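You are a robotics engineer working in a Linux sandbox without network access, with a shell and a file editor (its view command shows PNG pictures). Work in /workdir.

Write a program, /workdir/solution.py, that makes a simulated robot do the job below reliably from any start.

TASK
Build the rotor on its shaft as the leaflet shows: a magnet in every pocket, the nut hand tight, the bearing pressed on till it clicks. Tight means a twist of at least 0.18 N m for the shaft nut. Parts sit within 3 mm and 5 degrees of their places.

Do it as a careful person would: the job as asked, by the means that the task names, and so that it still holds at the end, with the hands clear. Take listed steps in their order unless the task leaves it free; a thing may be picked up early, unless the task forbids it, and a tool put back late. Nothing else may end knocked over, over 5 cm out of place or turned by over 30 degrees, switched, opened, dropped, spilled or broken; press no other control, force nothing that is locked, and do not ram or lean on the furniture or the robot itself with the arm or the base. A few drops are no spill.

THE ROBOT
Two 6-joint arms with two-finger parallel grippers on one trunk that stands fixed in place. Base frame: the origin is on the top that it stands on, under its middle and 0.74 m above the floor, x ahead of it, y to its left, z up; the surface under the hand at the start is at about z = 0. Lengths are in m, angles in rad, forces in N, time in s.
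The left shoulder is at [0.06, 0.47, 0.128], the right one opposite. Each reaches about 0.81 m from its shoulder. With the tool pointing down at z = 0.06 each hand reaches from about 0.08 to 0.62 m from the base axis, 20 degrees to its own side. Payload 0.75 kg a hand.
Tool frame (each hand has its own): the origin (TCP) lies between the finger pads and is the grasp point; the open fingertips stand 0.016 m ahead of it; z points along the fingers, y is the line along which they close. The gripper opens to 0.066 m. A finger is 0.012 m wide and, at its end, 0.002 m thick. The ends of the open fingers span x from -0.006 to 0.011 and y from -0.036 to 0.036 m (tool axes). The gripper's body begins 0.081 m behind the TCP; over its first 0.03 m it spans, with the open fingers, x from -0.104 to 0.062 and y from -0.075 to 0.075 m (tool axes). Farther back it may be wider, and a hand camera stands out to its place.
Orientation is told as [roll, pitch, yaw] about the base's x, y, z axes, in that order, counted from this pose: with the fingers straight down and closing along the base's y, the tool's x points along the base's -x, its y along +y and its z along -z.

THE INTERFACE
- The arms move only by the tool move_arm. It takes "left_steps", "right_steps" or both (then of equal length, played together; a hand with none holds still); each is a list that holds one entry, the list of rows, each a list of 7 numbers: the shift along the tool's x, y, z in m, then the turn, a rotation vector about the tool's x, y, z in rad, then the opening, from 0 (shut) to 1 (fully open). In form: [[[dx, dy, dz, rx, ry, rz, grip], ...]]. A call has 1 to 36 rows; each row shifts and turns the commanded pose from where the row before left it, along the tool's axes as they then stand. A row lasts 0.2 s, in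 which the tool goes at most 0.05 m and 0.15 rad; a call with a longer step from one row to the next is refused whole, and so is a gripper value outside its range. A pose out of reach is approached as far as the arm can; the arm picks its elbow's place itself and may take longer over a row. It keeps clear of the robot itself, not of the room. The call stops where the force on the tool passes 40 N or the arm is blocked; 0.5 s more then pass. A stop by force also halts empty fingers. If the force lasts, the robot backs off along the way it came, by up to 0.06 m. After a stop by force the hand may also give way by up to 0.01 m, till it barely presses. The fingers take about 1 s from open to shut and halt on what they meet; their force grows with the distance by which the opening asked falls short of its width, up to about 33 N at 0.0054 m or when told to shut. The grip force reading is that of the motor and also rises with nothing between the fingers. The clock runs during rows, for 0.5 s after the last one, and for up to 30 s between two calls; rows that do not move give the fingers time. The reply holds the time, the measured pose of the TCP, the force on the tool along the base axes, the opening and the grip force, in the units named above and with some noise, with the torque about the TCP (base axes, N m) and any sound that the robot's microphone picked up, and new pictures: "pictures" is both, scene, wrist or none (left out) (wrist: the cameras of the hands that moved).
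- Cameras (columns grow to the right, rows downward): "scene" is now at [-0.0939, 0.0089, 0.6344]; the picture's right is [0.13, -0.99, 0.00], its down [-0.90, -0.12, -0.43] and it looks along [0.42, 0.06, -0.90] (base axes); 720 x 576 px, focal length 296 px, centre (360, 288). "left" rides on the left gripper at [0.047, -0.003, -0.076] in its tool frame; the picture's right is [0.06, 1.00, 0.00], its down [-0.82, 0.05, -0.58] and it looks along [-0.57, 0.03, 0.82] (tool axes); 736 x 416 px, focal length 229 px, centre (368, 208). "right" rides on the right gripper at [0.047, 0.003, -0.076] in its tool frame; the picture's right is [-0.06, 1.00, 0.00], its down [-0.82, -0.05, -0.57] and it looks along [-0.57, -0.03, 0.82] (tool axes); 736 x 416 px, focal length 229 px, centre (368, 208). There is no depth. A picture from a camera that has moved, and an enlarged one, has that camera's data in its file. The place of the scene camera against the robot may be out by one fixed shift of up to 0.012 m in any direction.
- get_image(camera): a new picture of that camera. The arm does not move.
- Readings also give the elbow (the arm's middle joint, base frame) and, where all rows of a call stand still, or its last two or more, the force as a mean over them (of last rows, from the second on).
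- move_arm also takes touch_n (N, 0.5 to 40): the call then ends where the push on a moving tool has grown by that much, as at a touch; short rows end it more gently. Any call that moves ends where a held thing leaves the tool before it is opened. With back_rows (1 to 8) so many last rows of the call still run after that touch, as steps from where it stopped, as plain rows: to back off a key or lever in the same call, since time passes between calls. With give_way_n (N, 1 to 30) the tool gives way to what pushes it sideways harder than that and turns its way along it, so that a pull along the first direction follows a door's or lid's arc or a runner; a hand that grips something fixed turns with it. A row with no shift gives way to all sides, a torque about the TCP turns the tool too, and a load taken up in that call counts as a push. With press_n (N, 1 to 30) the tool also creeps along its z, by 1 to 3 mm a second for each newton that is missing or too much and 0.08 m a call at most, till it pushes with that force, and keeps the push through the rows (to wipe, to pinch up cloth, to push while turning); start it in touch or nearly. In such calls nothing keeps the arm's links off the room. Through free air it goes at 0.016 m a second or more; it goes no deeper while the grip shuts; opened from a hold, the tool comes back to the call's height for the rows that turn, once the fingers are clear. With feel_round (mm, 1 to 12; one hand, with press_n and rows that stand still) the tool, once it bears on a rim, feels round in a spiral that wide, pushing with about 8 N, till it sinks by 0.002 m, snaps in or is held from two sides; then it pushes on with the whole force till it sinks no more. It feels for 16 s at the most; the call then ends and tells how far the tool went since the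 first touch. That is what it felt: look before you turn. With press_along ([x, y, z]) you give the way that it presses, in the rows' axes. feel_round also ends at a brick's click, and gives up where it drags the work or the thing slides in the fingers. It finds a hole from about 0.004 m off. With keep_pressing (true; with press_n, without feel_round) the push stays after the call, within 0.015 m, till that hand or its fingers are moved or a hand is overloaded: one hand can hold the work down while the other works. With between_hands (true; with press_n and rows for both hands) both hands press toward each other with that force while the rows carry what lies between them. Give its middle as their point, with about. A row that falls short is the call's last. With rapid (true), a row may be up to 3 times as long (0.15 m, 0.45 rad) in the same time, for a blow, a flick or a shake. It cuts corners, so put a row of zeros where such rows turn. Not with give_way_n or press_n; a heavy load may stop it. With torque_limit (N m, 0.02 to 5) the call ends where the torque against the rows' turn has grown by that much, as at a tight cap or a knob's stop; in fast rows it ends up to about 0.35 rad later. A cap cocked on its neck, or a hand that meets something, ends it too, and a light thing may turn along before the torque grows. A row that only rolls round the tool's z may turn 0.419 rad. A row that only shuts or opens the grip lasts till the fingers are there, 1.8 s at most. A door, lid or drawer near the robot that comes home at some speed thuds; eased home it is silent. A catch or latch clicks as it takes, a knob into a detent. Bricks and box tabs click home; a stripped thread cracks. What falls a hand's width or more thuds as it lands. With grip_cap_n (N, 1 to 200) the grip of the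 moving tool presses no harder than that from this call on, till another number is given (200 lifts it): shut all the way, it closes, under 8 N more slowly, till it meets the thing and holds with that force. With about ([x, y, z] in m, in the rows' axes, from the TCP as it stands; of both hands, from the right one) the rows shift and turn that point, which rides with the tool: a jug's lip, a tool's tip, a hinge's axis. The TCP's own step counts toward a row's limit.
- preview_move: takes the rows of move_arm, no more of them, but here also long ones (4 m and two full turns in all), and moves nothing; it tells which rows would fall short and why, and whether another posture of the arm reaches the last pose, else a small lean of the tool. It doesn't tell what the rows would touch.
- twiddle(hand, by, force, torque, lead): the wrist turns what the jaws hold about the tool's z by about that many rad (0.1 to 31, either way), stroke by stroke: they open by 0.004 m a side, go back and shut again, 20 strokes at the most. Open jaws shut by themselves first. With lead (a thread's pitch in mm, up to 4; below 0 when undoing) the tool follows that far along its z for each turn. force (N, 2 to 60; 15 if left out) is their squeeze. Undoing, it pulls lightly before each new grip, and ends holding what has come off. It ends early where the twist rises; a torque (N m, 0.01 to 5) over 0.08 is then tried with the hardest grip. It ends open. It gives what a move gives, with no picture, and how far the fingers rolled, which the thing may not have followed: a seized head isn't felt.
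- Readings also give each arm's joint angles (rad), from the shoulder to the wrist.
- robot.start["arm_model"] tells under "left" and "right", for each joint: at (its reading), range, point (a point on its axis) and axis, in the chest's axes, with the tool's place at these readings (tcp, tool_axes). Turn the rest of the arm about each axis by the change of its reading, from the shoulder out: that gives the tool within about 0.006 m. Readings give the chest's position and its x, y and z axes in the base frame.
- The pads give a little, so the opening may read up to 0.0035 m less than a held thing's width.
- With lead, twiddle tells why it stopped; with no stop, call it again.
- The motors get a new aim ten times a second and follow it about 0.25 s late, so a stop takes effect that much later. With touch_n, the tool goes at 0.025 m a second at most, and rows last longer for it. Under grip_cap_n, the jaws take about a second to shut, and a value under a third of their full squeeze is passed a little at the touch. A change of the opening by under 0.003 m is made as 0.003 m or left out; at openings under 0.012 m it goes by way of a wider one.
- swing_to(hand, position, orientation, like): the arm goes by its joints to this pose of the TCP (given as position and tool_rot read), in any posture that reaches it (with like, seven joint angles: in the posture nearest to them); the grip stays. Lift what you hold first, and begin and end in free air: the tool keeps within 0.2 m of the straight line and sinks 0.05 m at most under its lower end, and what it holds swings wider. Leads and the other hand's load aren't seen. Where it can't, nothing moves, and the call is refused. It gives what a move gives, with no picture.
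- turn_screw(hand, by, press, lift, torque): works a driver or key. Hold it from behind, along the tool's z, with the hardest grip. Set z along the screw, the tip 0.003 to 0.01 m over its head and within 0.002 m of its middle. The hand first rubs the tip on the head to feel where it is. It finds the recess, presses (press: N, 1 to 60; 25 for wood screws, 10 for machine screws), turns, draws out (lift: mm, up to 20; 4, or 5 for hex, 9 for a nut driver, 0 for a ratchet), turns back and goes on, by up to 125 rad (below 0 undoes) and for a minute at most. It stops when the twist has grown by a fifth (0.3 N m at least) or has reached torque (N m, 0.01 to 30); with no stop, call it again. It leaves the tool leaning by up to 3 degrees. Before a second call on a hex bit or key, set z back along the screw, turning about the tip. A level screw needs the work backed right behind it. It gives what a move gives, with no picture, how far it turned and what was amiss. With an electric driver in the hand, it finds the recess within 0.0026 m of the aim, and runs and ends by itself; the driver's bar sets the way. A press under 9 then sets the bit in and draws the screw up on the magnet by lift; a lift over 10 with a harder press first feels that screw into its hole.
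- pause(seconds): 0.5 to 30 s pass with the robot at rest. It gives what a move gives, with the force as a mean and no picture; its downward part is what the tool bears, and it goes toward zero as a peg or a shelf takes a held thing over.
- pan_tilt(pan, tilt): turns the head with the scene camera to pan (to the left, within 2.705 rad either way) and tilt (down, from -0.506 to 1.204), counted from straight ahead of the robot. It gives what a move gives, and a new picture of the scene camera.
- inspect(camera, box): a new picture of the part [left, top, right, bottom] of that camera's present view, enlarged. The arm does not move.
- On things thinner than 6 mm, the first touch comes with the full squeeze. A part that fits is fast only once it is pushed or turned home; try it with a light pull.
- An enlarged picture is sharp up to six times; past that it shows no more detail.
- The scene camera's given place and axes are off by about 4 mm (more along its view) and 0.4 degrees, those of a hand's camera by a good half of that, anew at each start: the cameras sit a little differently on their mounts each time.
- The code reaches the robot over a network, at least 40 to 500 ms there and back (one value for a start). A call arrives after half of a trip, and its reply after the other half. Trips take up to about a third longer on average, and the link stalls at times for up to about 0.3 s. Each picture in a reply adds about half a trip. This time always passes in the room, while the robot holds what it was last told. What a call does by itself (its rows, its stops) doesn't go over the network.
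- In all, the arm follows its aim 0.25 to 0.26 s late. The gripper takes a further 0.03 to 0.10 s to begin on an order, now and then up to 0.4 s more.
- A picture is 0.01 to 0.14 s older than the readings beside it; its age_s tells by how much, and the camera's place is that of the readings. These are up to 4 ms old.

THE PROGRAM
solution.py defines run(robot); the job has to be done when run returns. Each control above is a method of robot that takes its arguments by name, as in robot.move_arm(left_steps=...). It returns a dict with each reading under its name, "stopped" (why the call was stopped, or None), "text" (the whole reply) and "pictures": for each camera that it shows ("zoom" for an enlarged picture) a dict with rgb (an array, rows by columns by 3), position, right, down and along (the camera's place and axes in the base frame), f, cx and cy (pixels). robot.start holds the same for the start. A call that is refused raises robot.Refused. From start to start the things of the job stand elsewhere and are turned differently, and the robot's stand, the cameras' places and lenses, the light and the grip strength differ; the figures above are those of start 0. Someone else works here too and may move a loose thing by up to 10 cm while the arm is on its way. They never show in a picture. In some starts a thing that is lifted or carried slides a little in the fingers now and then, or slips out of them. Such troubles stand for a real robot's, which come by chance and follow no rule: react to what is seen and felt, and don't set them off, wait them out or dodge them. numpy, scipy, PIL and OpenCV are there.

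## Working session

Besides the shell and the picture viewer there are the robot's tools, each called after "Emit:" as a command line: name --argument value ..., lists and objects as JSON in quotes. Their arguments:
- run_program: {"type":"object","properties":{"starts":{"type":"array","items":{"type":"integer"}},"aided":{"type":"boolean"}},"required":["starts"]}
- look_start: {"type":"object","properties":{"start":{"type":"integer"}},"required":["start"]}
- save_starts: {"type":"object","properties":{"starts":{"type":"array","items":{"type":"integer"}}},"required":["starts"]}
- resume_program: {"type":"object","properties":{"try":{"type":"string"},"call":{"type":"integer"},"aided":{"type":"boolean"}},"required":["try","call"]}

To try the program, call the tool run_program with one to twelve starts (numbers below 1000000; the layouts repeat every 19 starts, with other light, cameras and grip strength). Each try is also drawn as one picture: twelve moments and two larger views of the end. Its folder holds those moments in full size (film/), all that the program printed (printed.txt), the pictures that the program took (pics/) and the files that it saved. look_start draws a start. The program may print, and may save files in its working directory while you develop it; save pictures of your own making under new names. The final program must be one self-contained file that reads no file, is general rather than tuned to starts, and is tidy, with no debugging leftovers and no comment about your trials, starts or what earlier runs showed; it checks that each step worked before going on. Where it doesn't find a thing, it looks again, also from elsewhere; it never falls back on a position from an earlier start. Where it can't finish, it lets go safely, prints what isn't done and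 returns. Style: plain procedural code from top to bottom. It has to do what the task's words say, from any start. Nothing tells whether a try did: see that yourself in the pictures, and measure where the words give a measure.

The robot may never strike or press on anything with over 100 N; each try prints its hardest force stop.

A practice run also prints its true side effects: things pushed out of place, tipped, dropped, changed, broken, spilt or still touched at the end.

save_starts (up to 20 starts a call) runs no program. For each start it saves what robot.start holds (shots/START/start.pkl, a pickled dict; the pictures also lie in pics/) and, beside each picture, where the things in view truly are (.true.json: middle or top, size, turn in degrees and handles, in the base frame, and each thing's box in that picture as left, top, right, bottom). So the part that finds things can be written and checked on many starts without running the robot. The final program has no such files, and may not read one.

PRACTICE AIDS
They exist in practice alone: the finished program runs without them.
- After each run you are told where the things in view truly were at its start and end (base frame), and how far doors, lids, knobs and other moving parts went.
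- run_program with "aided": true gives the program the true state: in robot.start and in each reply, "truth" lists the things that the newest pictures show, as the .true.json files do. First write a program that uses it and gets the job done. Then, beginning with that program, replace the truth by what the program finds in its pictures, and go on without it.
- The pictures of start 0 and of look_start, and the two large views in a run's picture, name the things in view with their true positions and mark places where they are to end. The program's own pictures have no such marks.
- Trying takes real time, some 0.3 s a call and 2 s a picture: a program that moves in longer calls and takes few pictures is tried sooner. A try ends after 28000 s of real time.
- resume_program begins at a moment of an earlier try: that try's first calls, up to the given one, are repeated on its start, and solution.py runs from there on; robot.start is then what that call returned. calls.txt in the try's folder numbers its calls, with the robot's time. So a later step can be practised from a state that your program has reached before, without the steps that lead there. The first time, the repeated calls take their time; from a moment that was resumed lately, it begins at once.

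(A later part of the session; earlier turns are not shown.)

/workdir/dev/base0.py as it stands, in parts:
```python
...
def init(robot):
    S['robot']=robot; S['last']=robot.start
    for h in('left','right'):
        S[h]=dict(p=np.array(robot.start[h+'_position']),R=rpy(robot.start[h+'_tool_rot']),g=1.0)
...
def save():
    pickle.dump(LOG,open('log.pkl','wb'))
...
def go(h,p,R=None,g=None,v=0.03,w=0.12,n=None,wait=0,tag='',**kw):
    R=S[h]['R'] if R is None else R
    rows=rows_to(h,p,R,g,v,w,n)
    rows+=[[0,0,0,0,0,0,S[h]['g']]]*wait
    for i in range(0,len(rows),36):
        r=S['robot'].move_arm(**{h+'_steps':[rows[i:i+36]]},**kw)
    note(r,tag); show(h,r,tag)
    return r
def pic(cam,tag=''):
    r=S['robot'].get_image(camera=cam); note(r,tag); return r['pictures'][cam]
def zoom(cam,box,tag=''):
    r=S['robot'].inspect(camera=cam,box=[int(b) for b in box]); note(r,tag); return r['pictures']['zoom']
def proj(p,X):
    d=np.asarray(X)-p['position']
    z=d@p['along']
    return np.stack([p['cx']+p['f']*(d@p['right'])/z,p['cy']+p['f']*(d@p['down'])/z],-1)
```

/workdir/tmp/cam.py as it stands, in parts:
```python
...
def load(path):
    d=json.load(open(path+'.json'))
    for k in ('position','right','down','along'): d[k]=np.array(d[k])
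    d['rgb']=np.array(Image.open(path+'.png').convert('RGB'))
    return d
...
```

Emit:
run_program --starts '[0]' --aided true

```text
start 0: the program ran to its end; ended at 88 s after 78 calls; force stops 0; side effects: none; picture: runs/003_start0/film.png
truly, at the start (base frame, m): lamination stack middle [0.351, 0.041, 0.016], turned 68.0 degrees; brass end disc middle [0.215, 0.142, 0.017], turned -120.0 degrees; brass end disc middle [0.215, 0.238, 0.017], turned -40.0 degrees; magnet blank middle [0.222, -0.14, 0.02], turned -90.0 degrees; magnet blank middle [0.222, -0.19, 0.02], turned -90.0 degrees; magnet blank middle [0.222, -0.24, 0.02], turned -90.0 degrees; magnet blank middle [0.278, -0.14, 0.02], turned -90.0 degrees; magnet blank middle [0.278, -0.19, 0.02], turned -90.0 degrees; magnet blank middle [0.278, -0.24, 0.02], turned -90.0 degrees; shaft nut middle [0.348, -0.096, 0.005], turned 174.0 degrees; rotor bearing middle [0.109, -0.245, 0.005], turned -10.0 degrees; clipboard middle [0.515, 0.46, 0.009], turned -95.0 degrees; rotor leaflet middle [0.521, 0.073, 0.133], turned -95.0 degrees
truly, at the end (base frame, m): lamination stack middle [0.351, 0.041, 0.016], turned 68.0 degrees; brass end disc middle [0.215, 0.142, 0.017], turned -120.0 degrees; brass end disc middle [0.215, 0.238, 0.017], turned -40.0 degrees; magnet blank middle [0.222, -0.14, 0.02], turned -90.0 degrees; magnet blank middle [0.222, -0.19, 0.02], turned -90.0 degrees; magnet blank middle [0.222, -0.24, 0.02], turned -90.0 degrees; magnet blank middle [0.278, -0.14, 0.02], turned -90.0 degrees; magnet blank middle [0.278, -0.19, 0.02], turned -90.0 degrees; magnet blank middle [0.278, -0.24, 0.02], turned -90.0 degrees; shaft nut middle [0.348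, -0.096, 0.005], turned 174.0 degrees; rotor bearing middle [0.109, -0.245, 0.005], turned -10.0 degrees; rotor leaflet middle [0.521, 0.073, 0.133], turned -95.0 degrees; clipboard middle [0.515, 0.46, 0.009], turned -95.0 degrees
.0, 1.6] T [-0.04, 0.05, -0.05] gap 0.066 0.0 None
[0, 0, 1]-1 t=56.4 cmd [0.296 0.006 0.203] err mm [ 1.9  0.6 -3.2] rot deg [-0.8  0.   0. ] F [0.1, 1.0, 0.3] T [-0.03, 0.03, 0.01] gap 0.066 0.0 None
[0, 0, 1]-1 t=57.5 cmd [0.296 0.006 0.202] err mm [ 2.1  1.4 -5.4] rot deg [-0.92  0.11  0.  ] F [1.0, 2.3, -0.2] T [-0.02, 0.02, 0.0] gap 0.066 0.0 None
[0, 0, 1]-1 t=58.5 cmd [0.296 0.006 0.201] err mm [ 2.2  1.6 -4.4] rot deg [-0.8   0.11  0.  ] F [1.0, 2.0, 1.9] T [-0.04, 0.04, 0.02] gap 0.066 0.1 None
[0, 0, 1]-1 t=59.6 cmd [0.296 0.006 0.2  ] err mm [  2.4   2.3 -13.9] rot deg [-1.72  0.52  0.01] F [3.1, 6.4, 1.4] T [-0.07, 0.02, -0.03] gap 0.066 0.1 None
[0, 0, 1]1 t=60.6 cmd [0.296 0.006 0.201] err mm [  2.3   1.7 -14.4] rot deg [-1.72  0.52  0.01] F [0.4, 0.6, -1.9] T [0.07, -0.03, 0.02] gap 0.066 0.1 None
[0, 0, 1]1 t=61.6 cmd [0.296 0.006 0.202] err mm [  2.3   1.7 -14.9] rot deg [-1.72  0.52  0.01] F [0.2, 1.1, -0.6] T [0.06, 0.01, -0.03] gap 0.066 0.1 None
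[0, 0, 1]1 t=62.7 cmd [0.296 0.006 0.203] err mm [  1.9   0.9 -13.7] rot deg [-1.6   0.52  0.01] F [-1.7, -0.8, -1.5] T [0.07, -0.05, 0.01] gap 0.066 0.0 None
[0, 0, 1]1 t=63.8 cmd [0.296 0.006 0.204] err mm [  1.8   0.7 -11.8] rot deg [-1.38  0.4   0.  ] F [-0.7, -1.6, -1.5] T [0.05, -0.02, -0.01] gap 0.066 0.1 None
[0, 0, 1]1 t=64.8 cmd [0.296 0.006 0.205] err mm [ 1.4  0.3 -4.5] rot deg [-0.74  0.    0.  ] F [-0.8, -2.1, -0.8] T [0.03, -0.02, 0.0] gap 0.066 0.0 None
[0, 0, 1]1 t=65.9 cmd [0.296 0.006 0.206] err mm [ 1.1 -0.2 -1.3] rot deg [-0.4  -0.11 -0.  ] F [-1.9, -3.9, -2.1] T [0.04, 0.0, 0.0] gap 0.066 0.1 None
yaw0 t=67.3 cmd [0.25  0.    0.155] err mm [  2.3   1.3 -10. ] rot deg [-1.32  0.11  0.12] F [2.0, 4.4, 0.2] T [-0.02, 0.04, 0.0] gap 0.066 0.0 None
yaw0.8 t=71.1 cmd [0.25  0.    0.155] err mm [  1.9   0.2 -12. ] rot deg [-1.42  0.1  -0.22] F [1.1, 4.6, 0.6] T [-0.02, 0.06, 0.04] gap 0.066 0.0 None
yaw1.57 t=74.8 cmd [0.25  0.    0.155] err mm [  1.   -0.2 -10.2] rot deg [-1.37  0.35 -0.46] F [-0.7, -0.3, -1.0] T [-0.01, 0.0, 0.03] gap 0.066 0.0 None
yaw2.4 t=78.5 cmd [0.25  0.    0.155] err mm [ 1.4  0.1 -8.3] rot deg [-1.27  0.23 -0.35] F [0.3, 1.8, -1.2] T [0.02, -0.01, -0.01] gap 0.066 0.1 None
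 t=84.9 cmd [0.25 0.   0.2 ] err mm [ 0.9 -0.7  0.8] rot deg [-0.57 -0.23 -0.  ] F [-2.2, -4.8, -0.8] T [0.06, -0.08, 0.0] gap 0.066 0.0 None
 t=87.4 cmd [0.25 0.   0.2 ] err mm [ 0.6 -0.4  0.9] rot deg [-0.57 -0.11 -0.  ] F [-1.1, -3.1, -2.4] T [0.02, -0.01, 0.01] gap 0.0 26.0 None
```

```bash
cd /workdir; ls runs; cat runs/003_start0/printed.txt | cut -c1-190; ls runs/003_start0 runs/003_start0/pics; head -5 runs/003_start0/calls.txt
```

```text
002_start0
003_start0
a t=2.7 cmd [0.29 0.   0.2 ] err mm [ 1.1 -0.4 -1.7] rot deg [-0.69  0.11  0.23] F [-2.2, -4.5, -2.0] T [0.04, 0.0, 0.03] gap 0.066 0.0 None
time_s: 2.7
left_position: [0.3964, 0.4709, 0.2705]
left_tool_rot: [-0.002, 0.014, 0.0]
left_wrist_force: [0.1, 0.2, 0.7]
left_ft_torque: [-0.03, 0.06, -0.04]
left_finger_gap: 0.066
left_gripper_force: 0.0
left_joint angles: [-0.003, -0.059, 0.0, 1.497, 0.002, 1.717, -0.003]
left_elbow: [0.1021, 0.47, 0.4311]
right_position: [0.2911, -0.0004, 0.1983]
right_tool_rot: [-0.012, 0.002, 0.004]
right_wrist_force: [-2.2, -4.5, -2.0]
right_ft_torque: [0.04, 0.0, 0.03]
right_finger_gap: 0.066
right_gripper_force: 0.0
right_joint angles: [1.115, 0.681, 0.0, 0.641, -0.003, 1.833, 1.108]
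right_elbow: [0.1639, -0.2592, 0.324]
right joints allow a turn about the tool's z of: [1.92, -4.014]
chest position: [-0.0, -0.0, 0.1281]
chest axes: [[1.0, 0.0, 0.0], [0.0, 1.0, 0.0], [0.0, 0.0, 1.0]]
head pan, tilt: [0.134, 1.129]
pause t=5.1 cmd [0.29 0.   0.2 ] err mm [1.9 0.8 0.2] rot deg [-0.4  -0.12  0.23] F [-1.9, -3.5, -1.9] T [0.09, -0.01, 0.0] gap 0.066 0.1 None
pause t=6.9 cmd [0.29 0.   0.2 ] err mm [1.9 0.9 0.3] rot deg [-0.4  -0.12  0.23] F [-1.9, -3.9, -1.7] T [0.03, -0.03, -0.01] gap 0.066 0.1 None
pause t=8.7 cmd [0.29 0.   0.2 ] err mm [2.  1.  0.3] rot deg [-0.4  -0.12  0.23] F [-1.7, -3.7, -1.0] T [0.04, -0.02, -0.02] gap 0.066 0.0 None
time_s: 8.7
left_position: [0.3964, 0.4709, 0.2704]
left_tool_rot: [0.0, 0.014, 0.0]
left_wrist_force: [1.1, -0.1, 0.8]
left_mean force: [0.52, -0.01, 0.41]
left_ft_torque: [0.02, -0.05, -0.01]
left_finger_gap: 0.066
left_gripper_force: 0.2
left_joint angles: [-0.003, -0.059, 0.0, 1.499, 0.0, 1.716, -0.003]
left_elbow: [0.1021, 0.47, 0.4311]
right_position: [0.292, 0.001, 0.2003]
right_tool_rot: [-0.007, -0.002, 0.004]
right_wrist_force: [-1.7, -3.7, -1.0]
right_mean force: [-1.63, -3.59, -1.22]
right_ft_torque: [0.04, -0.02, -0.02]
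right_finger_gap: 0.066
right_gripper_force: 0.0
right_joint angles: [1.115, 0.688, 0.0, 0.621, -0.003, 1.838, 1.11]
right_elbow: [0.1641, -0.258, 0.3218]
chest position: [-0.0, -0.0, 0.1281]
chest axes: [[1.0, 0.0, 0.0], [0.0, 1.0, 0.0], [0.0, 0.0, 1.0]]
head pan, tilt: [0.134, 1.129]
[1, 0, 0]1 t=9.8 cmd [0.291 0.    0.2  ] err mm [1.  1.  0.3] rot deg [-0.29 -0.12  0.23] F [-1.5, -3.3, -1.2] T [0.04, -0.01, -0.03] gap 0.066 0.1 None
[1, 0, 0]1 t=10.8 cmd [0.292 0.    0.2  ] err mm [0.1 1.  0.5] rot deg [-0.4  -0.12  0.23] F [-3.1, -4.6, -2.1] T [-0.02, 0.01, 0.04] gap 0.066 0.0 None
[1, 0, 0]1 t=11.9 cmd [0.293 0.    0.2  ] err mm [-0.8  1.2  0.5] rot deg [-0.4  -0.12  0.23] F [-1.5, -1.8, -0.2] T [-0.03, 0.02, 0.0] gap 0.066 0.1 None
[1, 0, 0]1 t=12.9 cmd [0.294 0.    0.2  ] err mm [-0.7  1.5 -0.1] rot deg [-0.4  -0.11  0.11] F [0.7, -0.5, 0.8] T [-0.05, 0.05, 0.01] gap 0.066 0.1 None
[1, 0, 0]1 t=13.9 cmd [0.295 0.    0.2  ] err mm [-0.6  1.2 -0.5] rot deg [-0.29 -0.11 -0.  ] F [-2.3, -3.2, -0.7] T [0.03, 0.01, 0.0] gap 0.066 0.1 None
[1, 0, 0]1 t=15.0 cmd [0.296 0.    0.2  ] err mm [-1.   1.6 -0.2] rot deg [-0.4  -0.11 -0.  ] F [-2.9, -5.0, -1.4] T [0.06, 0.0, 0.03] gap 0.066 0.1 None
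[1, 0, 0]-1 t=16.1 cmd [0.295 0.    0.2  ] err mm [0.2 1.9 0. ] rot deg [-0.4  -0.11 -0.  ] F [-0.7, -0.5, -0.1] T [-0.02, 0.04, 0.03] gap 0.066 0.1 None
[1, 0, 0]-1 t=17.1 cmd [0.294 0.    0.2  ] err mm [ 1.3  2.  -0.1] rot deg [-0.4  -0.11 -0.  ] F [0.7, 1.4, 1.5] T [-0.05, 0.03, 0.01] gap 0.066 0.0 None
[1, 0, 0]-1 t=18.2 cmd [0.293 0.    0.2  ] err mm [ 2.2  2.  -5.6] rot deg [-0.8   0.11  0.  ] F [1.0, 3.3, 1.7] T [-0.04, 0.03, 0.0] gap 0.066 0.0 None
[1, 0, 0]-1 t=19.3 cmd [0.292 0.    0.2  ] err mm [ 2.9  1.8 -7.5] rot deg [-1.15  0.17  0.  ] F [2.5, 4.9, 1.9] T [-0.04, 0.01, 0.03] gap 0.066 0.1 None
[1, 0, 0]-1 t=20.4 cmd [0.291 0.    0.2  ] err mm [  2.7   2.3 -12.7] rot deg [-1.49  0.4   0.01] F [3.6, 5.8, 1.4] T [-0.04, 0.04, -0.04] gap 0.066 0.1 None
[1, 0, 0]-1 t=21.4 cmd [0.29 0.   0.2 ] err mm [  2.4   2.4 -12.8] rot deg [-1.6   0.46  0.01] F [3.4, 6.5, 1.4] T [-0.05, 0.06, 0.05] gap 0.066 0.0 None
[1, 0, 0]1 t=22.5 cmd [0.291 0.    0.2  ] err mm [  1.4   2.4 -13.1] rot deg [-1.6   0.46  0.01] F [3.4, 6.6, 1.8] T [-0.03, 0.05, 0.02] gap 0.066 0.1 None
[1, 0, 0]1 t=23.6 cmd [0.292 0.    0.2  ] err mm [  0.2   2.1 -10.5] rot deg [-1.43  0.4   0.01] F [-0.9, -1.1, -0.9] T [0.1, -0.04, 0.02] gap 0.066 0.1 None
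[1, 0, 0]1 t=24.7 cmd [0.293 0.    0.2  ] err mm [ -0.8   2.1 -10. ] rot deg [-1.43  0.4   0.01] F [-1.3, -1.5, -1.9] T [0.05, 0.0, 0.02] gap 0.066 0.1 None
[1, 0, 0]1 t=25.7 cmd [0.294 0.    0.2  ] err mm [-1.7  2.2 -9.7] rot deg [-1.26  0.29  0.  ] F [0.6, -1.7, -0.9] T [0.04, -0.03, 0.01] gap 0.066 0.0 None
[1, 0, 0]1 t=26.7 cmd [0.295 0.    0.2  ] err mm [-1.5  1.6 -4.9] rot deg [-0.92  0.11  0.  ] F [-1.8, -3.8, -1.6] T [0.07, -0.02, -0.01] gap 0.066 0.0 None
[1, 0, 0]1 t=27.8 cmd [0.296 0.    0.2  ] err mm [-1.2  1.  -2.1] rot deg [-0.57  0.    0.  ] F [-1.5, -2.8, -1.5] T [0.08, -0.03, 0.02] gap 0.066 0.1 None
[0, 1, 0]1 t=28.8 cmd [0.296 0.001 0.2  ] err mm [-0.4  1.  -0.2] rot deg [-0.4  -0.11 -0.  ] F [-3.1, -5.1, -3.0] T [0.09, 0.01, 0.02] gap 0.066 0.1 None
[0, 1, 0]1 t=29.9 cmd [0.296 0.002 0.2  ] err mm [0.2 0.7 0.2] rot deg [-0.4  -0.11 -0.  ] F [-2.2, -4.4, -1.7] T [0.04, -0.03, 0.02] gap 0.066 0.0 None
[0, 1, 0]1 t=30.9 cmd [0.296 0.003 0.2  ] err mm [ 0.6  0.7 -0.5] rot deg [-0.4  -0.11 -0.  ] F [-2.1, -5.5, -2.4] T [0.04, -0.01, 0.01] gap 0.066 0.0 None
[0, 1, 0]1 t=32.0 cmd [0.296 0.004 0.2  ] err mm [ 1.3  1.  -0.4] rot deg [-0.4  -0.11 -0.  ] F [-2.3, -4.1, -2.2] T [0.05, -0.02, -0.02] gap 0.066 0.1 None
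[0, 1, 0]1 t=33.0 cmd [0.296 0.005 0.2  ] err mm [1.4 0.1 0.1] rot deg [-0.4  -0.11 -0.  ] F [-2.1, -4.7, -1.7] T [0.07, -0.05, 0.0] gap 0.066 0.0 None
[0, 1, 0]1 t=34.0 cmd [0.296 0.006 0.2  ] err mm [ 1.4 -0.7  0.1] rot deg [-0.4  -0.11 -0.  ] F [-0.5, -1.2, 0.1] T [-0.01, 0.05, 0.0] gap 0.066 0.1 None
[0, 1, 0]-1 t=35.1 cmd [0.296 0.005 0.2  ] err mm [ 1.4  0.7 -2. ] rot deg [-0.52 -0.11 -0.  ] F [0.8, 2.1, 2.0] T [-0.08, 0.03, 0.03] gap 0.066 0.1 None
[0, 1, 0]-1 t=36.2 cmd [0.296 0.004 0.2  ] err mm [ 1.5  1.7 -7.2] rot deg [-0.97  0.17  0.  ] F [1.5, 3.0, 1.9] T [-0.06, 0.03, 0.01] gap 0.066 0.1 None
[0, 1, 0]-1 t=37.2 cmd [0.296 0.003 0.2  ] err mm [ 1.4  2.6 -7.2] rot deg [-0.97  0.17  0.  ] F [1.6, 3.6, 2.7] T [-0.05, 0.06, 0.01] gap 0.066 0.0 None
[0, 1, 0]-1 t=38.2 cmd [0.296 0.002 0.2  ] err mm [  1.2   2.8 -13.8] rot deg [-1.6   0.52  0.01] F [3.2, 5.4, 1.5] T [-0.03, 0.03, -0.01] gap 0.066 0.0 None
[0, 1, 0]-1 t=39.3 cmd [0.296 0.001 0.2  ] err mm [  0.8   3.2 -13.6] rot deg [-1.6   0.52  0.01] F [3.0, 6.3, 1.3] T [-0.05, 0.03, -0.03] gap 0.066 0.0 None
[0, 1, 0]-1 t=40.3 cmd [0.296 0.    0.2  ] err mm [  0.3   3.4 -13.1] rot deg [-1.6   0.52  0.01] F [3.0, 5.9, 2.2] T [-0.07, 0.03, 0.02] gap 0.066 0.0 None
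[0, 1, 0]1 t=41.4 cmd [0.296 0.001 0.2  ] err mm [  0.3   2.3 -12.9] rot deg [-1.6   0.4   0.01] F [2.5, 6.3, 0.7] T [-0.07, 0.02, 0.02] gap 0.066 0.1 None
[0, 1, 0]1 t=42.4 cmd [0.296 0.002 0.2  ] err mm [  0.4   1.2 -10.7] rot deg [-1.38  0.29  0.  ] F [-0.6, -1.3, -0.6] T [0.07, -0.04, -0.03] gap 0.066 0.0 None
[0, 1, 0]1 t=43.5 cmd [0.296 0.003 0.2  ] err mm [ 0.3  0.5 -4.6] rot deg [-0.8   0.11  0.  ] F [-1.4, -3.9, -1.5] T [0.08, 0.01, -0.01] gap 0.066 0.2 None
[0, 1, 0]1 t=44.5 cmd [0.296 0.004 0.2  ] err mm [ 0.3 -0.7 -1.9] rot deg [-0.57  0.    0.  ] F [-2.2, -3.8, -2.1] T [0.04, 0.0, 0.03] gap 0.066 0.0 None
[0, 1, 0]1 t=45.6 cmd [0.296 0.005 0.2  ] err mm [ 1.2  0.4 -0.1] rot deg [-0.4  -0.11 -0.  ] F [-2.4, -5.0, -2.6] T [0.08, -0.04, -0.02] gap 0.066 0.1 None
[0, 1, 0]1 t=46.6 cmd [0.296 0.006 0.2  ] err mm [ 1.9 -0.1 -0.2] rot deg [-0.4  -0.11 -0.  ] F [-2.5, -4.9, -1.3] T [0.03, -0.02, 0.0] gap 0.066 0.1 None
[0, 0, 1]1 t=47.7 cmd [0.296 0.006 0.201] err mm [1.6 0.  0.1] rot deg [-0.4  -0.11 -0.  ] F [-2.5, -4.9, -1.9] T [0.05, -0.06, -0.05] gap 0.066 0.1 None
[0, 0, 1]1 t=48.7 cmd [0.296 0.006 0.202] err mm [ 1.7  0.2 -0.9] rot deg [-0.4  -0.11 -0.  ] F [-2.1, -3.9, -2.3] T [0.05, -0.03, 0.0] gap 0.066 0.0 None
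[0, 0, 1]1 t=49.8 cmd [0.296 0.006 0.203] err mm [ 1.5 -0.1 -1.8] rot deg [-0.52 -0.11 -0.  ] F [-1.2, -2.3, -0.8] T [0.07, -0.02, -0.02] gap 0.066 0.1 None
[0, 0, 1]1 t=50.9 cmd [0.296 0.006 0.204] err mm [1.5 0.1 0.4] rot deg [-0.4  -0.11 -0.  ] F [-1.8, -3.5, -0.9] T [0.01, 0.0, -0.03] gap 0.066 0.1 None
[0, 0, 1]1 t=52.0 cmd [0.296 0.006 0.205] err mm [ 1.6  0.2 -0.7] rot deg [-0.4  -0.11 -0.  ] F [0.2, 0.0, 0.9] T [-0.05, 0.01, 0.0] gap 0.066 0.0 None
[0, 0, 1]1 t=53.0 cmd [0.296 0.006 0.206] err mm [ 1.6  0.2 -1.8] rot deg [-0.4  -0.11 -0.  ] F [0.8, 1.0, 1.5] T [-0.03, 0.05, -0.01] gap 0.066 0.1 None
[0, 0, 1]-1 t=54.3 cmd [0.296 0.006 0.205] err mm [ 1.4 -0.1 -0.6] rot deg [-0.4  -0.11 -0.  ] F [-1.9, -3.3, -0.5] T [0.04, -0.02, -0.01] gap 0.066 0.0 None
[0, 0, 1]-1 t=55.4 cmd [0.296 0.006 0.204] err mm [ 1.9  0.6 -3.7] rot deg [-0.69  0.    0.  ] F [1.3, 3.0, 1.6] T [-0.04, 0.05, -0.05] gap 0.066 0.0 None
[0, 0, 1]-1 t=56.4 cmd [0.296 0.006 0.203] err mm [ 1.9  0.6 -3.2] rot deg [-0.8  0.   0. ] F [0.1, 1.0, 0.3] T [-0.03, 0.03, 0.01] gap 0.066 0.0 None
[0, 0, 1]-1 t=57.5 cmd [0.296 0.006 0.202] err mm [ 2.1  1.4 -5.4] rot deg [-0.92  0.11  0.  ] F [1.0, 2.3, -0.2] T [-0.02, 0.02, 0.0] gap 0.066 0.0 None
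[0, 0, 1]-1 t=58.5 cmd [0.296 0.006 0.201] err mm [ 2.2  1.6 -4.4] rot deg [-0.8   0.11  0.  ] F [1.0, 2.0, 1.9] T [-0.04, 0.04, 0.02] gap 0.066 0.1 None
[0, 0, 1]-1 t=59.6 cmd [0.296 0.006 0.2  ] err mm [  2.4   2.3 -13.9] rot deg [-1.72  0.52  0.01] F [3.1, 6.4, 1.4] T [-0.07, 0.02, -0.03] gap 0.066 0.1 None
[0, 0, 1]1 t=60.6 cmd [0.296 0.006 0.201] err mm [  2.3   1.7 -14.4] rot deg [-1.72  0.52  0.01] F [0.4, 0.6, -1.9] T [0.07, -0.03, 0.02] gap 0.066 0.1 None
[0, 0, 1]1 t=61.6 cmd [0.296 0.006 0.202] err mm [  2.3   1.7 -14.9] rot deg [-1.72  0.52  0.01] F [0.2, 1.1, -0.6] T [0.06, 0.01, -0.03] gap 0.066 0.1 None
[0, 0, 1]1 t=62.7 cmd [0.296 0.006 0.203] err mm [  1.9   0.9 -13.7] rot deg [-1.6   0.52  0.01] F [-1.7, -0.8, -1.5] T [0.07, -0.05, 0.01] gap 0.066 0.0 None
[0, 0, 1]1 t=63.8 cmd [0.296 0.006 0.204] err mm [  1.8   0.7 -11.8] rot deg [-1.38  0.4   0.  ] F [-0.7, -1.6, -1.5] T [0.05, -0.02, -0.01] gap 0.066 0.1 None
[0, 0, 1]1 t=64.8 cmd [0.296 0.006 0.205] err mm [ 1.4  0.3 -4.5] rot deg [-0.74  0.    0.  ] F [-0.8, -2.1, -0.8] T [0.03, -0.02, 0.0] gap 0.066 0.0 None
[0, 0, 1]1 t=65.9 cmd [0.296 0.006 0.206] err mm [ 1.1 -0.2 -1.3] rot deg [-0.4  -0.11 -0.  ] F [-1.9, -3.9, -2.1] T [0.04, 0.0, 0.0] gap 0.066 0.1 None
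yaw0 t=67.3 cmd [0.25  0.    0.155] err mm [  2.3   1.3 -10. ] rot deg [-1.32  0.11  0.12] F [2.0, 4.4, 0.2] T [-0.02, 0.04, 0.0] gap 0.066 0.0 None
yaw0.8 t=71.1 cmd [0.25  0.    0.155] err mm [  1.9   0.2 -12. ] rot deg [-1.42  0.1  -0.22] F [1.1, 4.6, 0.6] T [-0.02, 0.06, 0.04] gap 0.066 0.0 None
yaw1.57 t=74.8 cmd [0.25  0.    0.155] err mm [  1.   -0.2 -10.2] rot deg [-1.37  0.35 -0.46] F [-0.7, -0.3, -1.0] T [-0.01, 0.0, 0.03] gap 0.066 0.0 None
yaw2.4 t=78.5 cmd [0.25  0.    0.155] err mm [ 1.4  0.1 -8.3] rot deg [-1.27  0.23 -0.35] F [0.3, 1.8, -1.2] T [0.02, -0.01, -0.01] gap 0.066 0.1 None
 t=84.9 cmd [0.25 0.   0.2 ] err mm [ 0.9 -0.7  0.8] rot deg [-0.57 -0.23 -0.  ] F [-2.2, -4.8, -0.8] T [0.06, -0.08, 0.0] gap 0.066 0.0 None
 t=87.4 cmd [0.25 0.   0.2 ] err mm [ 0.6 -0.4  0.9] rot deg [-0.57 -0.11 -0.  ] F [-1.1, -3.1, -2.4] T [0.02, -0.01, 0.01] gap 0.0 26.0 None
runs/003_start0:
calls.txt
film
film.png
log.pkl
pics
printed.txt
solution.py

runs/003_start0/pics:
000_left.json
000_left.png
000_right.json
000_right.png
000_scene.json
000_scene.png
002_right.json
002_right.png
073_right.json
073_right.png
074_zoom.json
074_zoom.png
075_scene.json
075_scene.png
077_right.json
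077_right.png
078_zoom.json
078_zoom.png
079_scene.json
079_scene.png
081_right.json
081_right.png
082_zoom.json
082_zoom.png
083_scene.json
083_scene.png
085_right.json
085_right.png
086_zoom.json
086_zoom.png
087_scene.json
087_scene.png
091_right.json
091_right.png
1 2.7 s move_arm
2 3.1 s get_image
3 5.1 s pause
4 6.9 s pause
5 8.7 s pause
```

```bash
cd /workdir; cat > tmp/mont.py <<'EOF'
import sys
from PIL import Image
def mont(files,out,cols=2,scale=1.0):
    ims=[Image.open(f).convert('RGB') for f in files]
    w=int(max(i.width for i in ims)*scale);h=int(max(i.height for i in ims)*scale)
    rows=(len(ims)+cols-1)//cols
    W=Image.new('RGB',(w*cols,h*rows))
    for k,i in enumerate(ims): W.paste(i.resize((int(i.width*scale),int(i.height*scale)),Image.LANCZOS),((k%cols)*w,(k//cols)*h))
    W.save(out)
if __name__=='__main__':
    mont(sys.argv[4:],sys.argv[1],int(sys.argv[2]),float(sys.argv[3]))
EOF
P=runs/003_start0/pics; python3 tmp/mont.py tmp/m.png 2 1 $P/073_right.png $P/074_zoom.png $P/081_right.png $P/082_zoom.png $P/085_right.png $P/091_right.png;  python3 tmp/mont.py tmp/m2.png 2 1 $P/075_scene.png $P/083_scene.png
```

```text
(no output)
```

View /workdir/tmp/m.png

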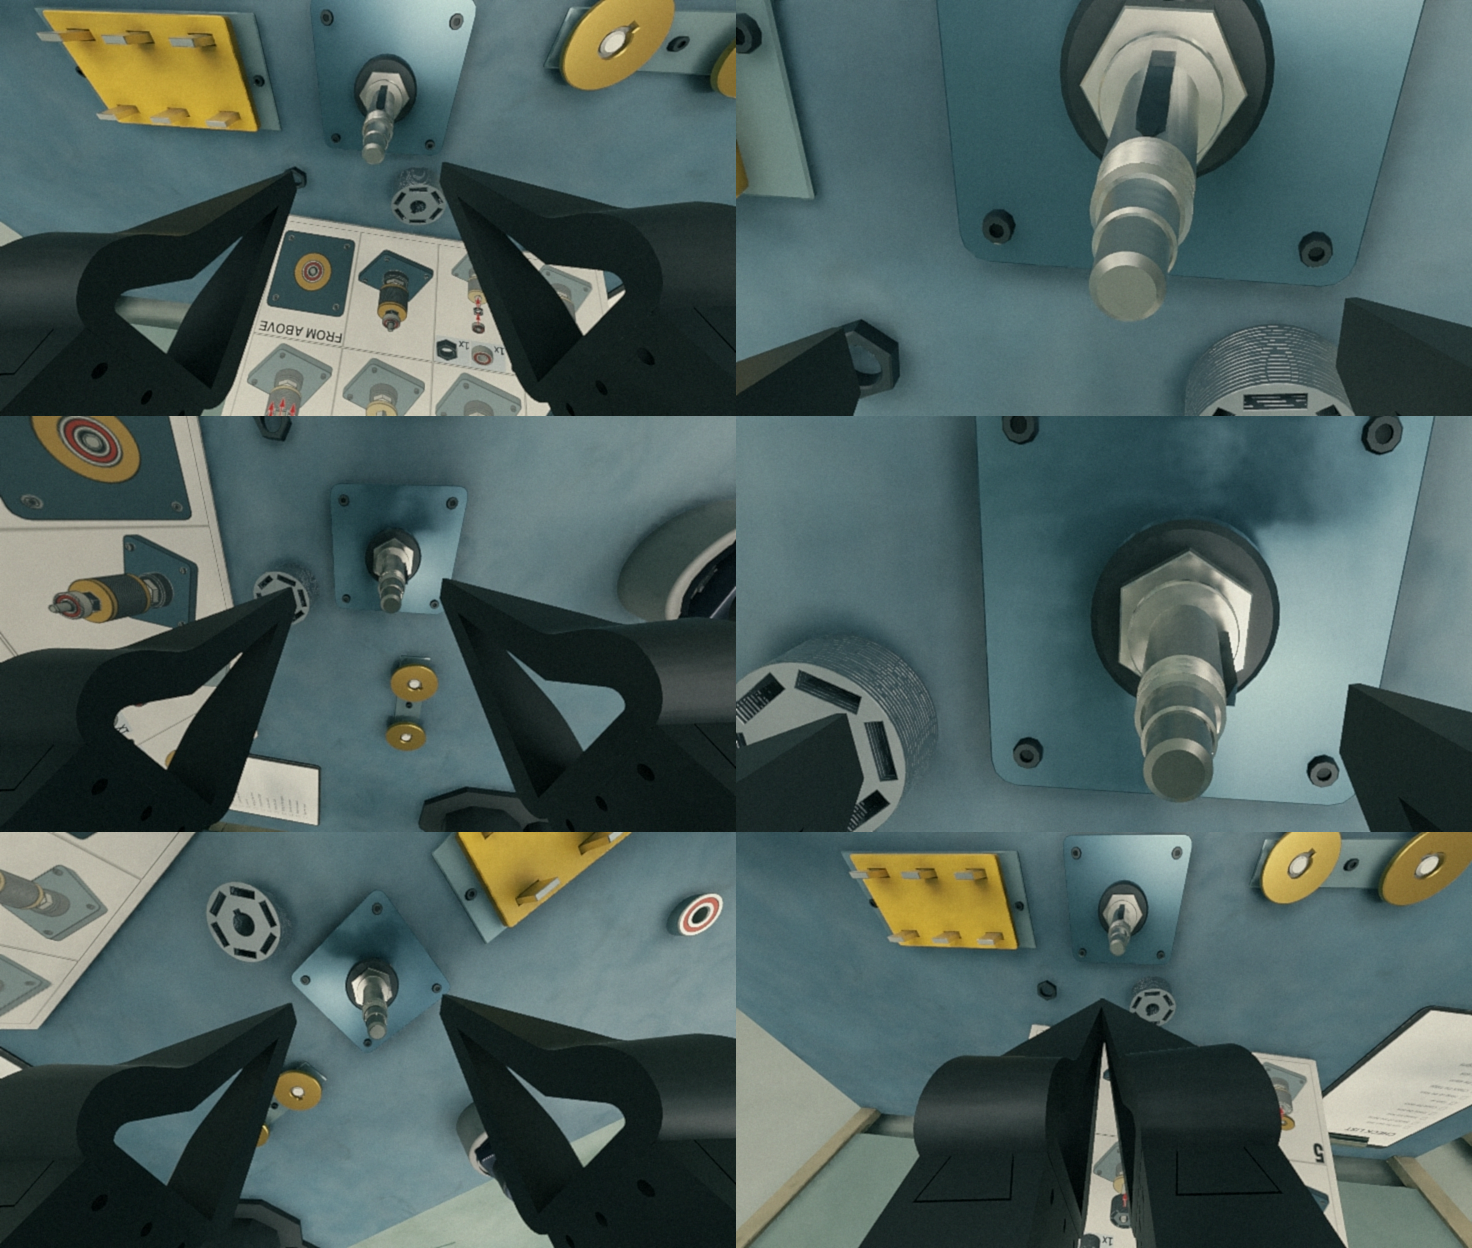

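View /workdir/tmp/m2.png

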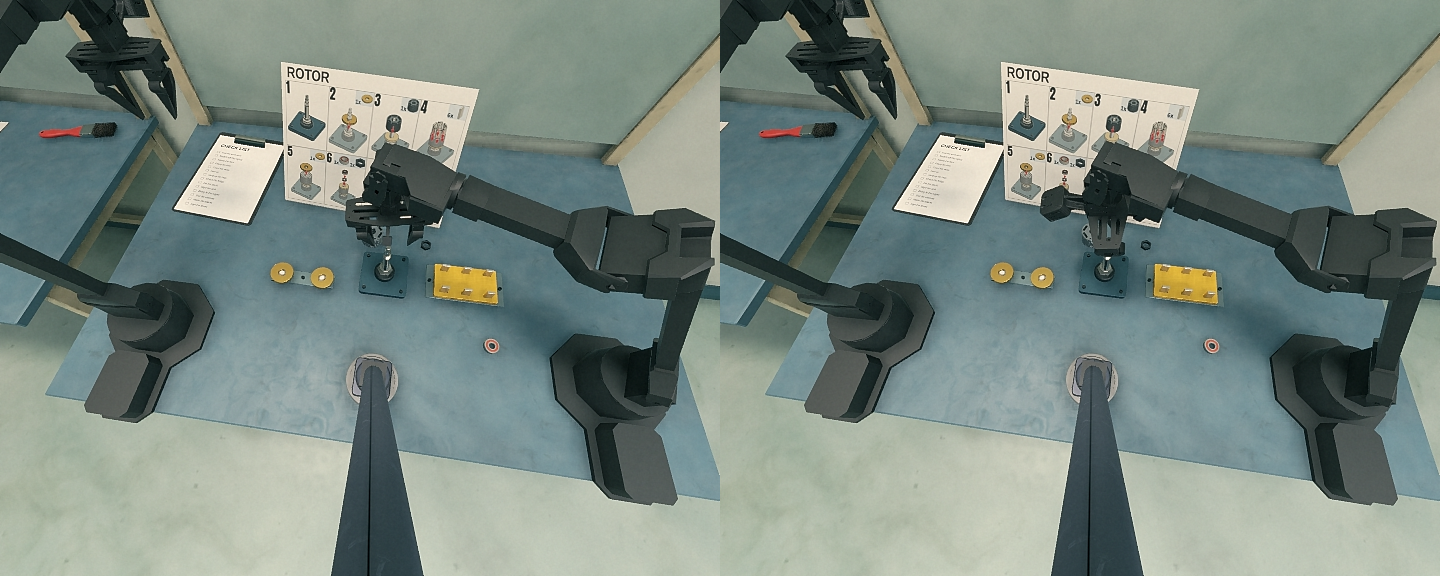

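```bash
cd /workdir; cat > tmp/kin.py <<'EOF'
import numpy as np, pickle
from scipy.spatial.transform import Rotation as Rot
from scipy.optimize import least_squares
np.set_printoptions(precision=4, suppress=True, linewidth=200)
R0=np.diag([-1.,1,-1])
def rpy(r): return Rot.from_euler('xyz',r).as_matrix()@R0
def fk(m,q):
    R=np.eye(3);t=np.zeros(3)
    for i in range(7):
        a=np.array(m['axis'][i]);
        if not a.any(): continue
        a=a/np.linalg.norm(a);p=np.array(m['point'][i])
        Ri=Rot.from_rotvec(a*(q[i]-m['at'][i])).as_matrix()
        t=t+R@(p-Ri@p);R=R@Ri
    return R@np.array(m['tcp'])+t+[0,0,0.128], R@np.array(m['tool_axes']).T
def ik(m,p,R,q0):
    idx=[0,1,3,4,5,6]
    def f(x):
        q=np.zeros(7);q[idx]=x
        pp,RR=fk(m,q)
        return np.r_[pp-p,0.2*Rot.from_matrix(RR@R.T).as_rotvec()]
    x=least_squares(f,np.array(q0)[idx]).x
    q=np.zeros(7);q[idx]=x;return q
EOF
cat > tmp/a.py <<'EOF'
import sys; sys.path.insert(0,'tmp')
from kin import *
import re
st=pickle.load(open('shots/0/start.pkl','rb')); m=st['arm_model']['right']
L=pickle.load(open('runs/003_start0/log.pkl','rb'))
p=np.array([0.29,0,0.2]);prev=None
for tag,r,_ in L:
    if tag.startswith('['):
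        d=np.array(eval(tag[:9]))*int(tag[9:])*0.001; p=p+d
    elif tag!='a': continue
    q=np.array(r['right_joint angles']); qc=ik(m,p,rpy([0,0,0]),q)
    print(tag.ljust(12),'dqc',((qc-prev)*1000).round(1)[[0,1,3,5]] if prev is not None else '', 'err',((q-qc)*1000).round(0)[[0,1,3,4,5,6]], ((fk(m,q)[0]-r['right_position'])*1000).round(1))
    prev=qc
EOF
python3 tmp/a.py
```

```text
a            dqc  err [ -1.  15. -18.  -4.  17.  -7.] [-0.2 -0.1 -0.6]
[1, 0, 0]1   dqc [-1.7  3.1 -5.6  2.5] err [  1.  18. -33.  -4.  19.  -3.] [-0.2  0.3 -0.5]
[1, 0, 0]1   dqc [-1.7  3.2 -5.7  2.6] err [  3.  16. -32.  -4.  22.  -2.] [-0.5 -0.   0.3]
[1, 0, 0]1   dqc [-1.7  3.2 -5.8  2.6] err [  5.  15. -28.  -4.  19.   0.] [-0.4  0.1 -0.2]
[1, 0, 0]1   dqc [-1.7  3.3 -5.9  2.7] err [  5.  16. -27.  -4.  17.   2.] [-0.6  0.4 -0.3]
[1, 0, 0]1   dqc [-1.7  3.3 -6.   2.7] err [  3.  12. -19.  -4.  12.   1.] [ 0.2 -0.1 -0.4]
[1, 0, 0]1   dqc [-1.7  3.4 -6.1  2.8] err [  5.  14. -25.  -4.  16.   3.] [-0.2 -0.1  0.1]
[1, 0, 0]-1  dqc [ 1.7 -3.4  6.1 -2.8] err [  3.  22. -40.  -4.  23.   1.] [-0.1  0.1 -0.2]
[1, 0, 0]-1  dqc [ 1.7 -3.3  6.  -2.7] err [  1.  26. -46.  -4.  26.  -0.] [-0.2  0.  -0.1]
[1, 0, 0]-1  dqc [ 1.7 -3.3  5.9 -2.7] err [ -0.  31. -38.  -4.  21.  -2.] [-0.2 -0.1  0.4]
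[1, 0, 0]-1  dqc [ 1.7 -3.2  5.8 -2.6] err [ -2.  36. -39.  -4.  22.  -4.] [ 0.1  0.  -0.2]
[1, 0, 0]-1  dqc [ 1.7 -3.2  5.7 -2.6] err [  0.  40. -29.  -4.  15.  -3.] [-0.7  0.3 -0.2]
[1, 0, 0]-1  dqc [ 1.7 -3.1  5.6 -2.5] err [ -1.  43. -31.  -4.  18.  -1.] [-0.   0.  -0.4]
[1, 0, 0]1   dqc [-1.7  3.1 -5.6  2.5] err [  1.  37. -24.  -4.  14.   1.] [-0.1 -0.1  0.4]
[1, 0, 0]1   dqc [-1.7  3.2 -5.7  2.6] err [  3.  32. -21.  -4.  15.   2.] [-0.1 -0.1 -0.3]
[1, 0, 0]1   dqc [-1.7  3.2 -5.8  2.6] err [  5.  27. -17.  -4.  12.   4.] [-0.  -0.   0.8]
[1, 0, 0]1   dqc [-1.7  3.3 -5.9  2.7] err [  6.  24. -11.  -6.  10.   4.] [ 0.2 -0.3  0.5]
[1, 0, 0]1   dqc [-1.7  3.3 -6.   2.7] err [  7.  19. -17.  -6.  14.   3.] [-0.5  0.1 -0.3]
[1, 0, 0]1   dqc [-1.7  3.4 -6.1  2.8] err [  5.  16. -20.  -6.  15.   2.] [ 0.2  0.1 -0.5]
[0, 1, 0]1   dqc [  0.9   6.9 -12.5   5.6] err [  4.  14. -26.  -6.  17.   1.] [-0.1  0.1  0.1]
[0, 1, 0]1   dqc [  0.8   7.1 -12.9   5.8] err [  3.  16. -30.  -6.  19.   0.] [-0.2  0.3 -0.1]
[0, 1, 0]1   dqc [  0.8   7.3 -13.3   6.1] err [  2.  16. -26.  -6.  17.  -0.] [-0.2  0.  -0.2]
[0, 1, 0]1   dqc [  0.8   7.5 -13.8   6.3] err [  1.  22. -39.  -6.  22.  -0.] [-0.2  0.2 -0. ]
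[0, 1, 0]1   dqc [  0.8   7.8 -14.4   6.6] err [  0.  15. -30.  -6.  19.  -1.] [-0.3  0.1  0.4]
[0, 1, 0]1   dqc [  0.8   8.1 -15.    6.9] err [ -0.   9. -17.  -6.  12.  -2.] [-0.1  0.3 -0.1]
[0, 1, 0]-1  dqc [-0.8 -8.1 15.  -6.9] err [  0.  19. -28.  -6.  16.  -1.] [-0.   0.1 -0.2]
[0, 1, 0]-1  dqc [-0.8 -7.8 14.4 -6.6] err [  1.  30. -28.  -6.  17.  -1.] [-0.3 -0.2 -0.6]
[0, 1, 0]-1  dqc [-0.8 -7.5 13.8 -6.3] err [  2.  37. -42.  -6.  24.  -0.] [-0.2 -0.2 -0.1]
[0, 1, 0]-1  dqc [-0.8 -7.3 13.3 -6.1] err [  3.  44. -34.  -6.  19.   0.] [-0.2  0.2  0.2]
[0, 1, 0]-1  dqc [-0.8 -7.1 12.9 -5.8] err [  4.  44. -34.  -6.  18.   1.] [-0.1  0.3 -0. ]
[0, 1, 0]-1  dqc [-0.9 -6.9 12.5 -5.6] err [  5.  42. -32.  -6.  18.   2.] [-0.1 -0.   0.2]
[0, 1, 0]1   dqc [  0.9   6.9 -12.5   5.6] err [  4.  35. -19.  -6.  13.   1.] [-0.2 -0.1 -0.3]
[0, 1, 0]1   dqc [  0.8   7.1 -12.9   5.8] err [ 3. 24. -9. -6.  7.  0.] [-0.2  0.2  0.5]
[0, 1, 0]1   dqc [  0.8   7.3 -13.3   6.1] err [  2.  16. -11.  -6.  10.  -0.] [-0.1 -0.1 -0.5]
[0, 1, 0]1   dqc [  0.8   7.5 -13.8   6.3] err [ 1.  6. -4. -6.  6. -1.] [-0.1  0.2 -0.1]
[0, 1, 0]1   dqc [  0.8   7.8 -14.4   6.6] err [  0.  17. -30.  -6.  19.  -1.] [-0.  -0.  -0.5]
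[0, 1, 0]1   dqc [  0.8   8.1 -15.    6.9] err [ -0.  19. -36.  -6.  21.  -2.] [-0.2  0.5  0.3]
[0, 0, 1]1   dqc [-0.   2.9 -8.8  6. ] err [ -0.  16. -30.  -6.  20.  -2.] [-0.2 -0.2 -0.2]
[0, 0, 1]1   dqc [-0.   3.  -9.1  6.1] err [ -0.  17. -27.  -6.  16.  -2.] [-0.1  0.1 -0.6]
[0, 0, 1]1   dqc [-0.   3.2 -9.4  6.2] err [ -0.  14. -21.  -6.  14.  -2.] [-0.1 -0.   0.2]
[0, 0, 1]1   dqc [-0.   3.3 -9.7  6.4] err [ -0.  21. -42.  -6.  26.  -2.] [-0.1 -0.1  0.4]
[0, 0, 1]1   dqc [ -0.    3.5 -10.    6.6] err [ -0.  19. -34.  -6.  20.  -2.] [0.  0.1 0. ]
[0, 0, 1]1   dqc [ -0.    3.7 -10.4   6.7] err [ -0.  16. -26.  -6.  15.  -2.] [-0.1 -0.1  0.7]
[0, 0, 1]-1  dqc [ 0.  -3.7 10.4 -6.7] err [ -0.  17. -31.  -6.  20.  -2.] [ 0.  -0.   0.1]
[0, 0, 1]-1  dqc [ 0.  -3.5 10.  -6.6] err [ -0.  27. -37.  -6.  22.  -2.] [-0.1  0.  -0.1]
[0, 0, 1]-1  dqc [ 0.  -3.3  9.7 -6.4] err [ -0.  30. -44.  -6.  26.  -2.] [ 0.   0.3 -0.4]
[0, 0, 1]-1  dqc [ 0.  -3.2  9.4 -6.2] err [ -0.  34. -46.  -6.  27.  -2.] [-0.  -0.2  0.2]
[0, 0, 1]-1  dqc [ 0.  -3.   9.1 -6.1] err [ -0.  37. -55.  -6.  31.  -2.] [ 0.  -0.   0.2]
[0, 0, 1]-1  dqc [ 0.  -2.9  8.8 -6. ] err [ -0.  47. -39.  -6.  21.  -2.] [ 0.3  0.1 -0.1]
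[0, 0, 1]1   dqc [-0.   2.9 -8.8  6. ] err [ -0.  39. -23.  -6.  15.  -2.] [-0.1 -0.3  0.1]
[0, 0, 1]1   dqc [-0.   3.  -9.1  6.1] err [ -0.  36. -14.  -6.   9.  -2.] [-0.1 -0.3 -0.4]
[0, 0, 1]1   dqc [-0.   3.2 -9.4  6.2] err [ -0.  31. -11.  -6.   8.  -2.] [0.1 0.1 0.2]
[0, 0, 1]1   dqc [-0.   3.3 -9.7  6.4] err [-0. 27. -8. -6.  5. -2.] [ 0.1  0.2 -0.2]
[0, 0, 1]1   dqc [ -0.    3.5 -10.    6.6] err [ -0.  17. -19.  -6.  13.  -2.] [ 0.1 -0.3  0.6]
[0, 0, 1]1   dqc [ -0.    3.7 -10.4   6.7] err [ -0.  11. -16.  -6.  11.  -2.] [ 0.2 -0.2  0. ]
```

```bash
cd /workdir; cat > dev/e2.py <<'EOF'
def zat(h,X,half,tag):
    p=pic(h,tag+'_full')
    c=proj(p,X); W,H=p['rgb'].shape[1],p['rgb'].shape[0]
    hh=half*H/W
    c=np.clip(c,[half,hh],[W-half,H-hh])
    zoom(h,[c[0]-half,c[1]-hh,c[0]+half,c[1]+hh],tag)
def run(robot):
    init(robot)
    h='right'
    go(h,[0.32,-0.19,0.2],rpy([0,0,0]))
    go(h,[0.29,-0.19,0.09],rpy([0,0,0]),wait=2); zat(h,[0.25,-0.19,0.03],220,'tray')
    go(h,[0.222,-0.19,0.06],rpy([0,0,0]),wait=2); zat(h,[0.222,-0.19,0.025],90,'mag')
    go(h,[0.222,-0.19,0.12],rpy([0,0,0]))
    go(h,[0.109,-0.245,0.12],rpy([0,0,1.2]))
    go(h,[0.109,-0.245,0.05],rpy([0,0,1.2]),wait=2); zat(h,[0.109,-0.245,0.01],90,'bearing')
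    go(h,[0.109,-0.245,0.12],rpy([0,0,1.2]))
    go(h,[0.348,-0.096,0.12],rpy([0,0,2.0]))
    go(h,[0.348,-0.096,0.05],rpy([0,0,2.0]),wait=2); zat(h,[0.348,-0.096,0.005],90,'nut')
    go(h,[0.348,-0.096,0.18],rpy([0,0,2.0]))
    go(h,[0.351,0.041,0.18],rpy([0,0,2.0]))
    go(h,[0.351,0.041,0.075],rpy([0,0,2.0]),wait=2); zat(h,[0.351,0.041,0.028],130,'stack')
    go(h,[0.351,0.041,0.19],rpy([0,0,2.0]))
    go(h,[0.25,-0.08,0.19],rpy([0,0,1.57]))
    go(h,[0.25,-0.07,0.085],rpy([0,0,1.57]),wait=2); zat(h,[0.25,0,0.075],200,'shaft_side')
    go(h,[0.25,-0.08,0.19],rpy([0,0,1.57]))
    go(h,[0.17,-0.0,0.19],rpy([0,0,0]))
    go(h,[0.17,-0.0,0.10],rpy([0,0,0]),wait=2); zat(h,[0.25,0,0.08],200,'shaft_key'); zat(h,[0.25,0,0.10],90,'shaft_key2')
    go(h,[0.17,-0.0,0.19],rpy([0,0,0]))
    go(h,[0.25,-0.1,0.15],rpy([0,0,0]))
    h='left'
    go(h,[0.215,0.142,0.2],rpy([0,0,0]))
    go(h,[0.215,0.142,0.06],rpy([0,0,0]),wait=2); zat(h,[0.215,0.142,0.02],130,'disc')
    go(h,[0.25,0.142,0.2],rpy([0,0,-1.57]))
    go(h,[0.25,0.08,0.16],rpy([0,0,-1.57]),wait=2); pic(h,'other')
    go('right',[0.25,-0.12,0.15],rpy([0,0,1.57]),g=0.3,wait=3); pic(h,'other'); pic('right','other')
    save()
EOF
cat dev/base0.py dev/e2.py > solution.py
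```

```text
(no output)
```

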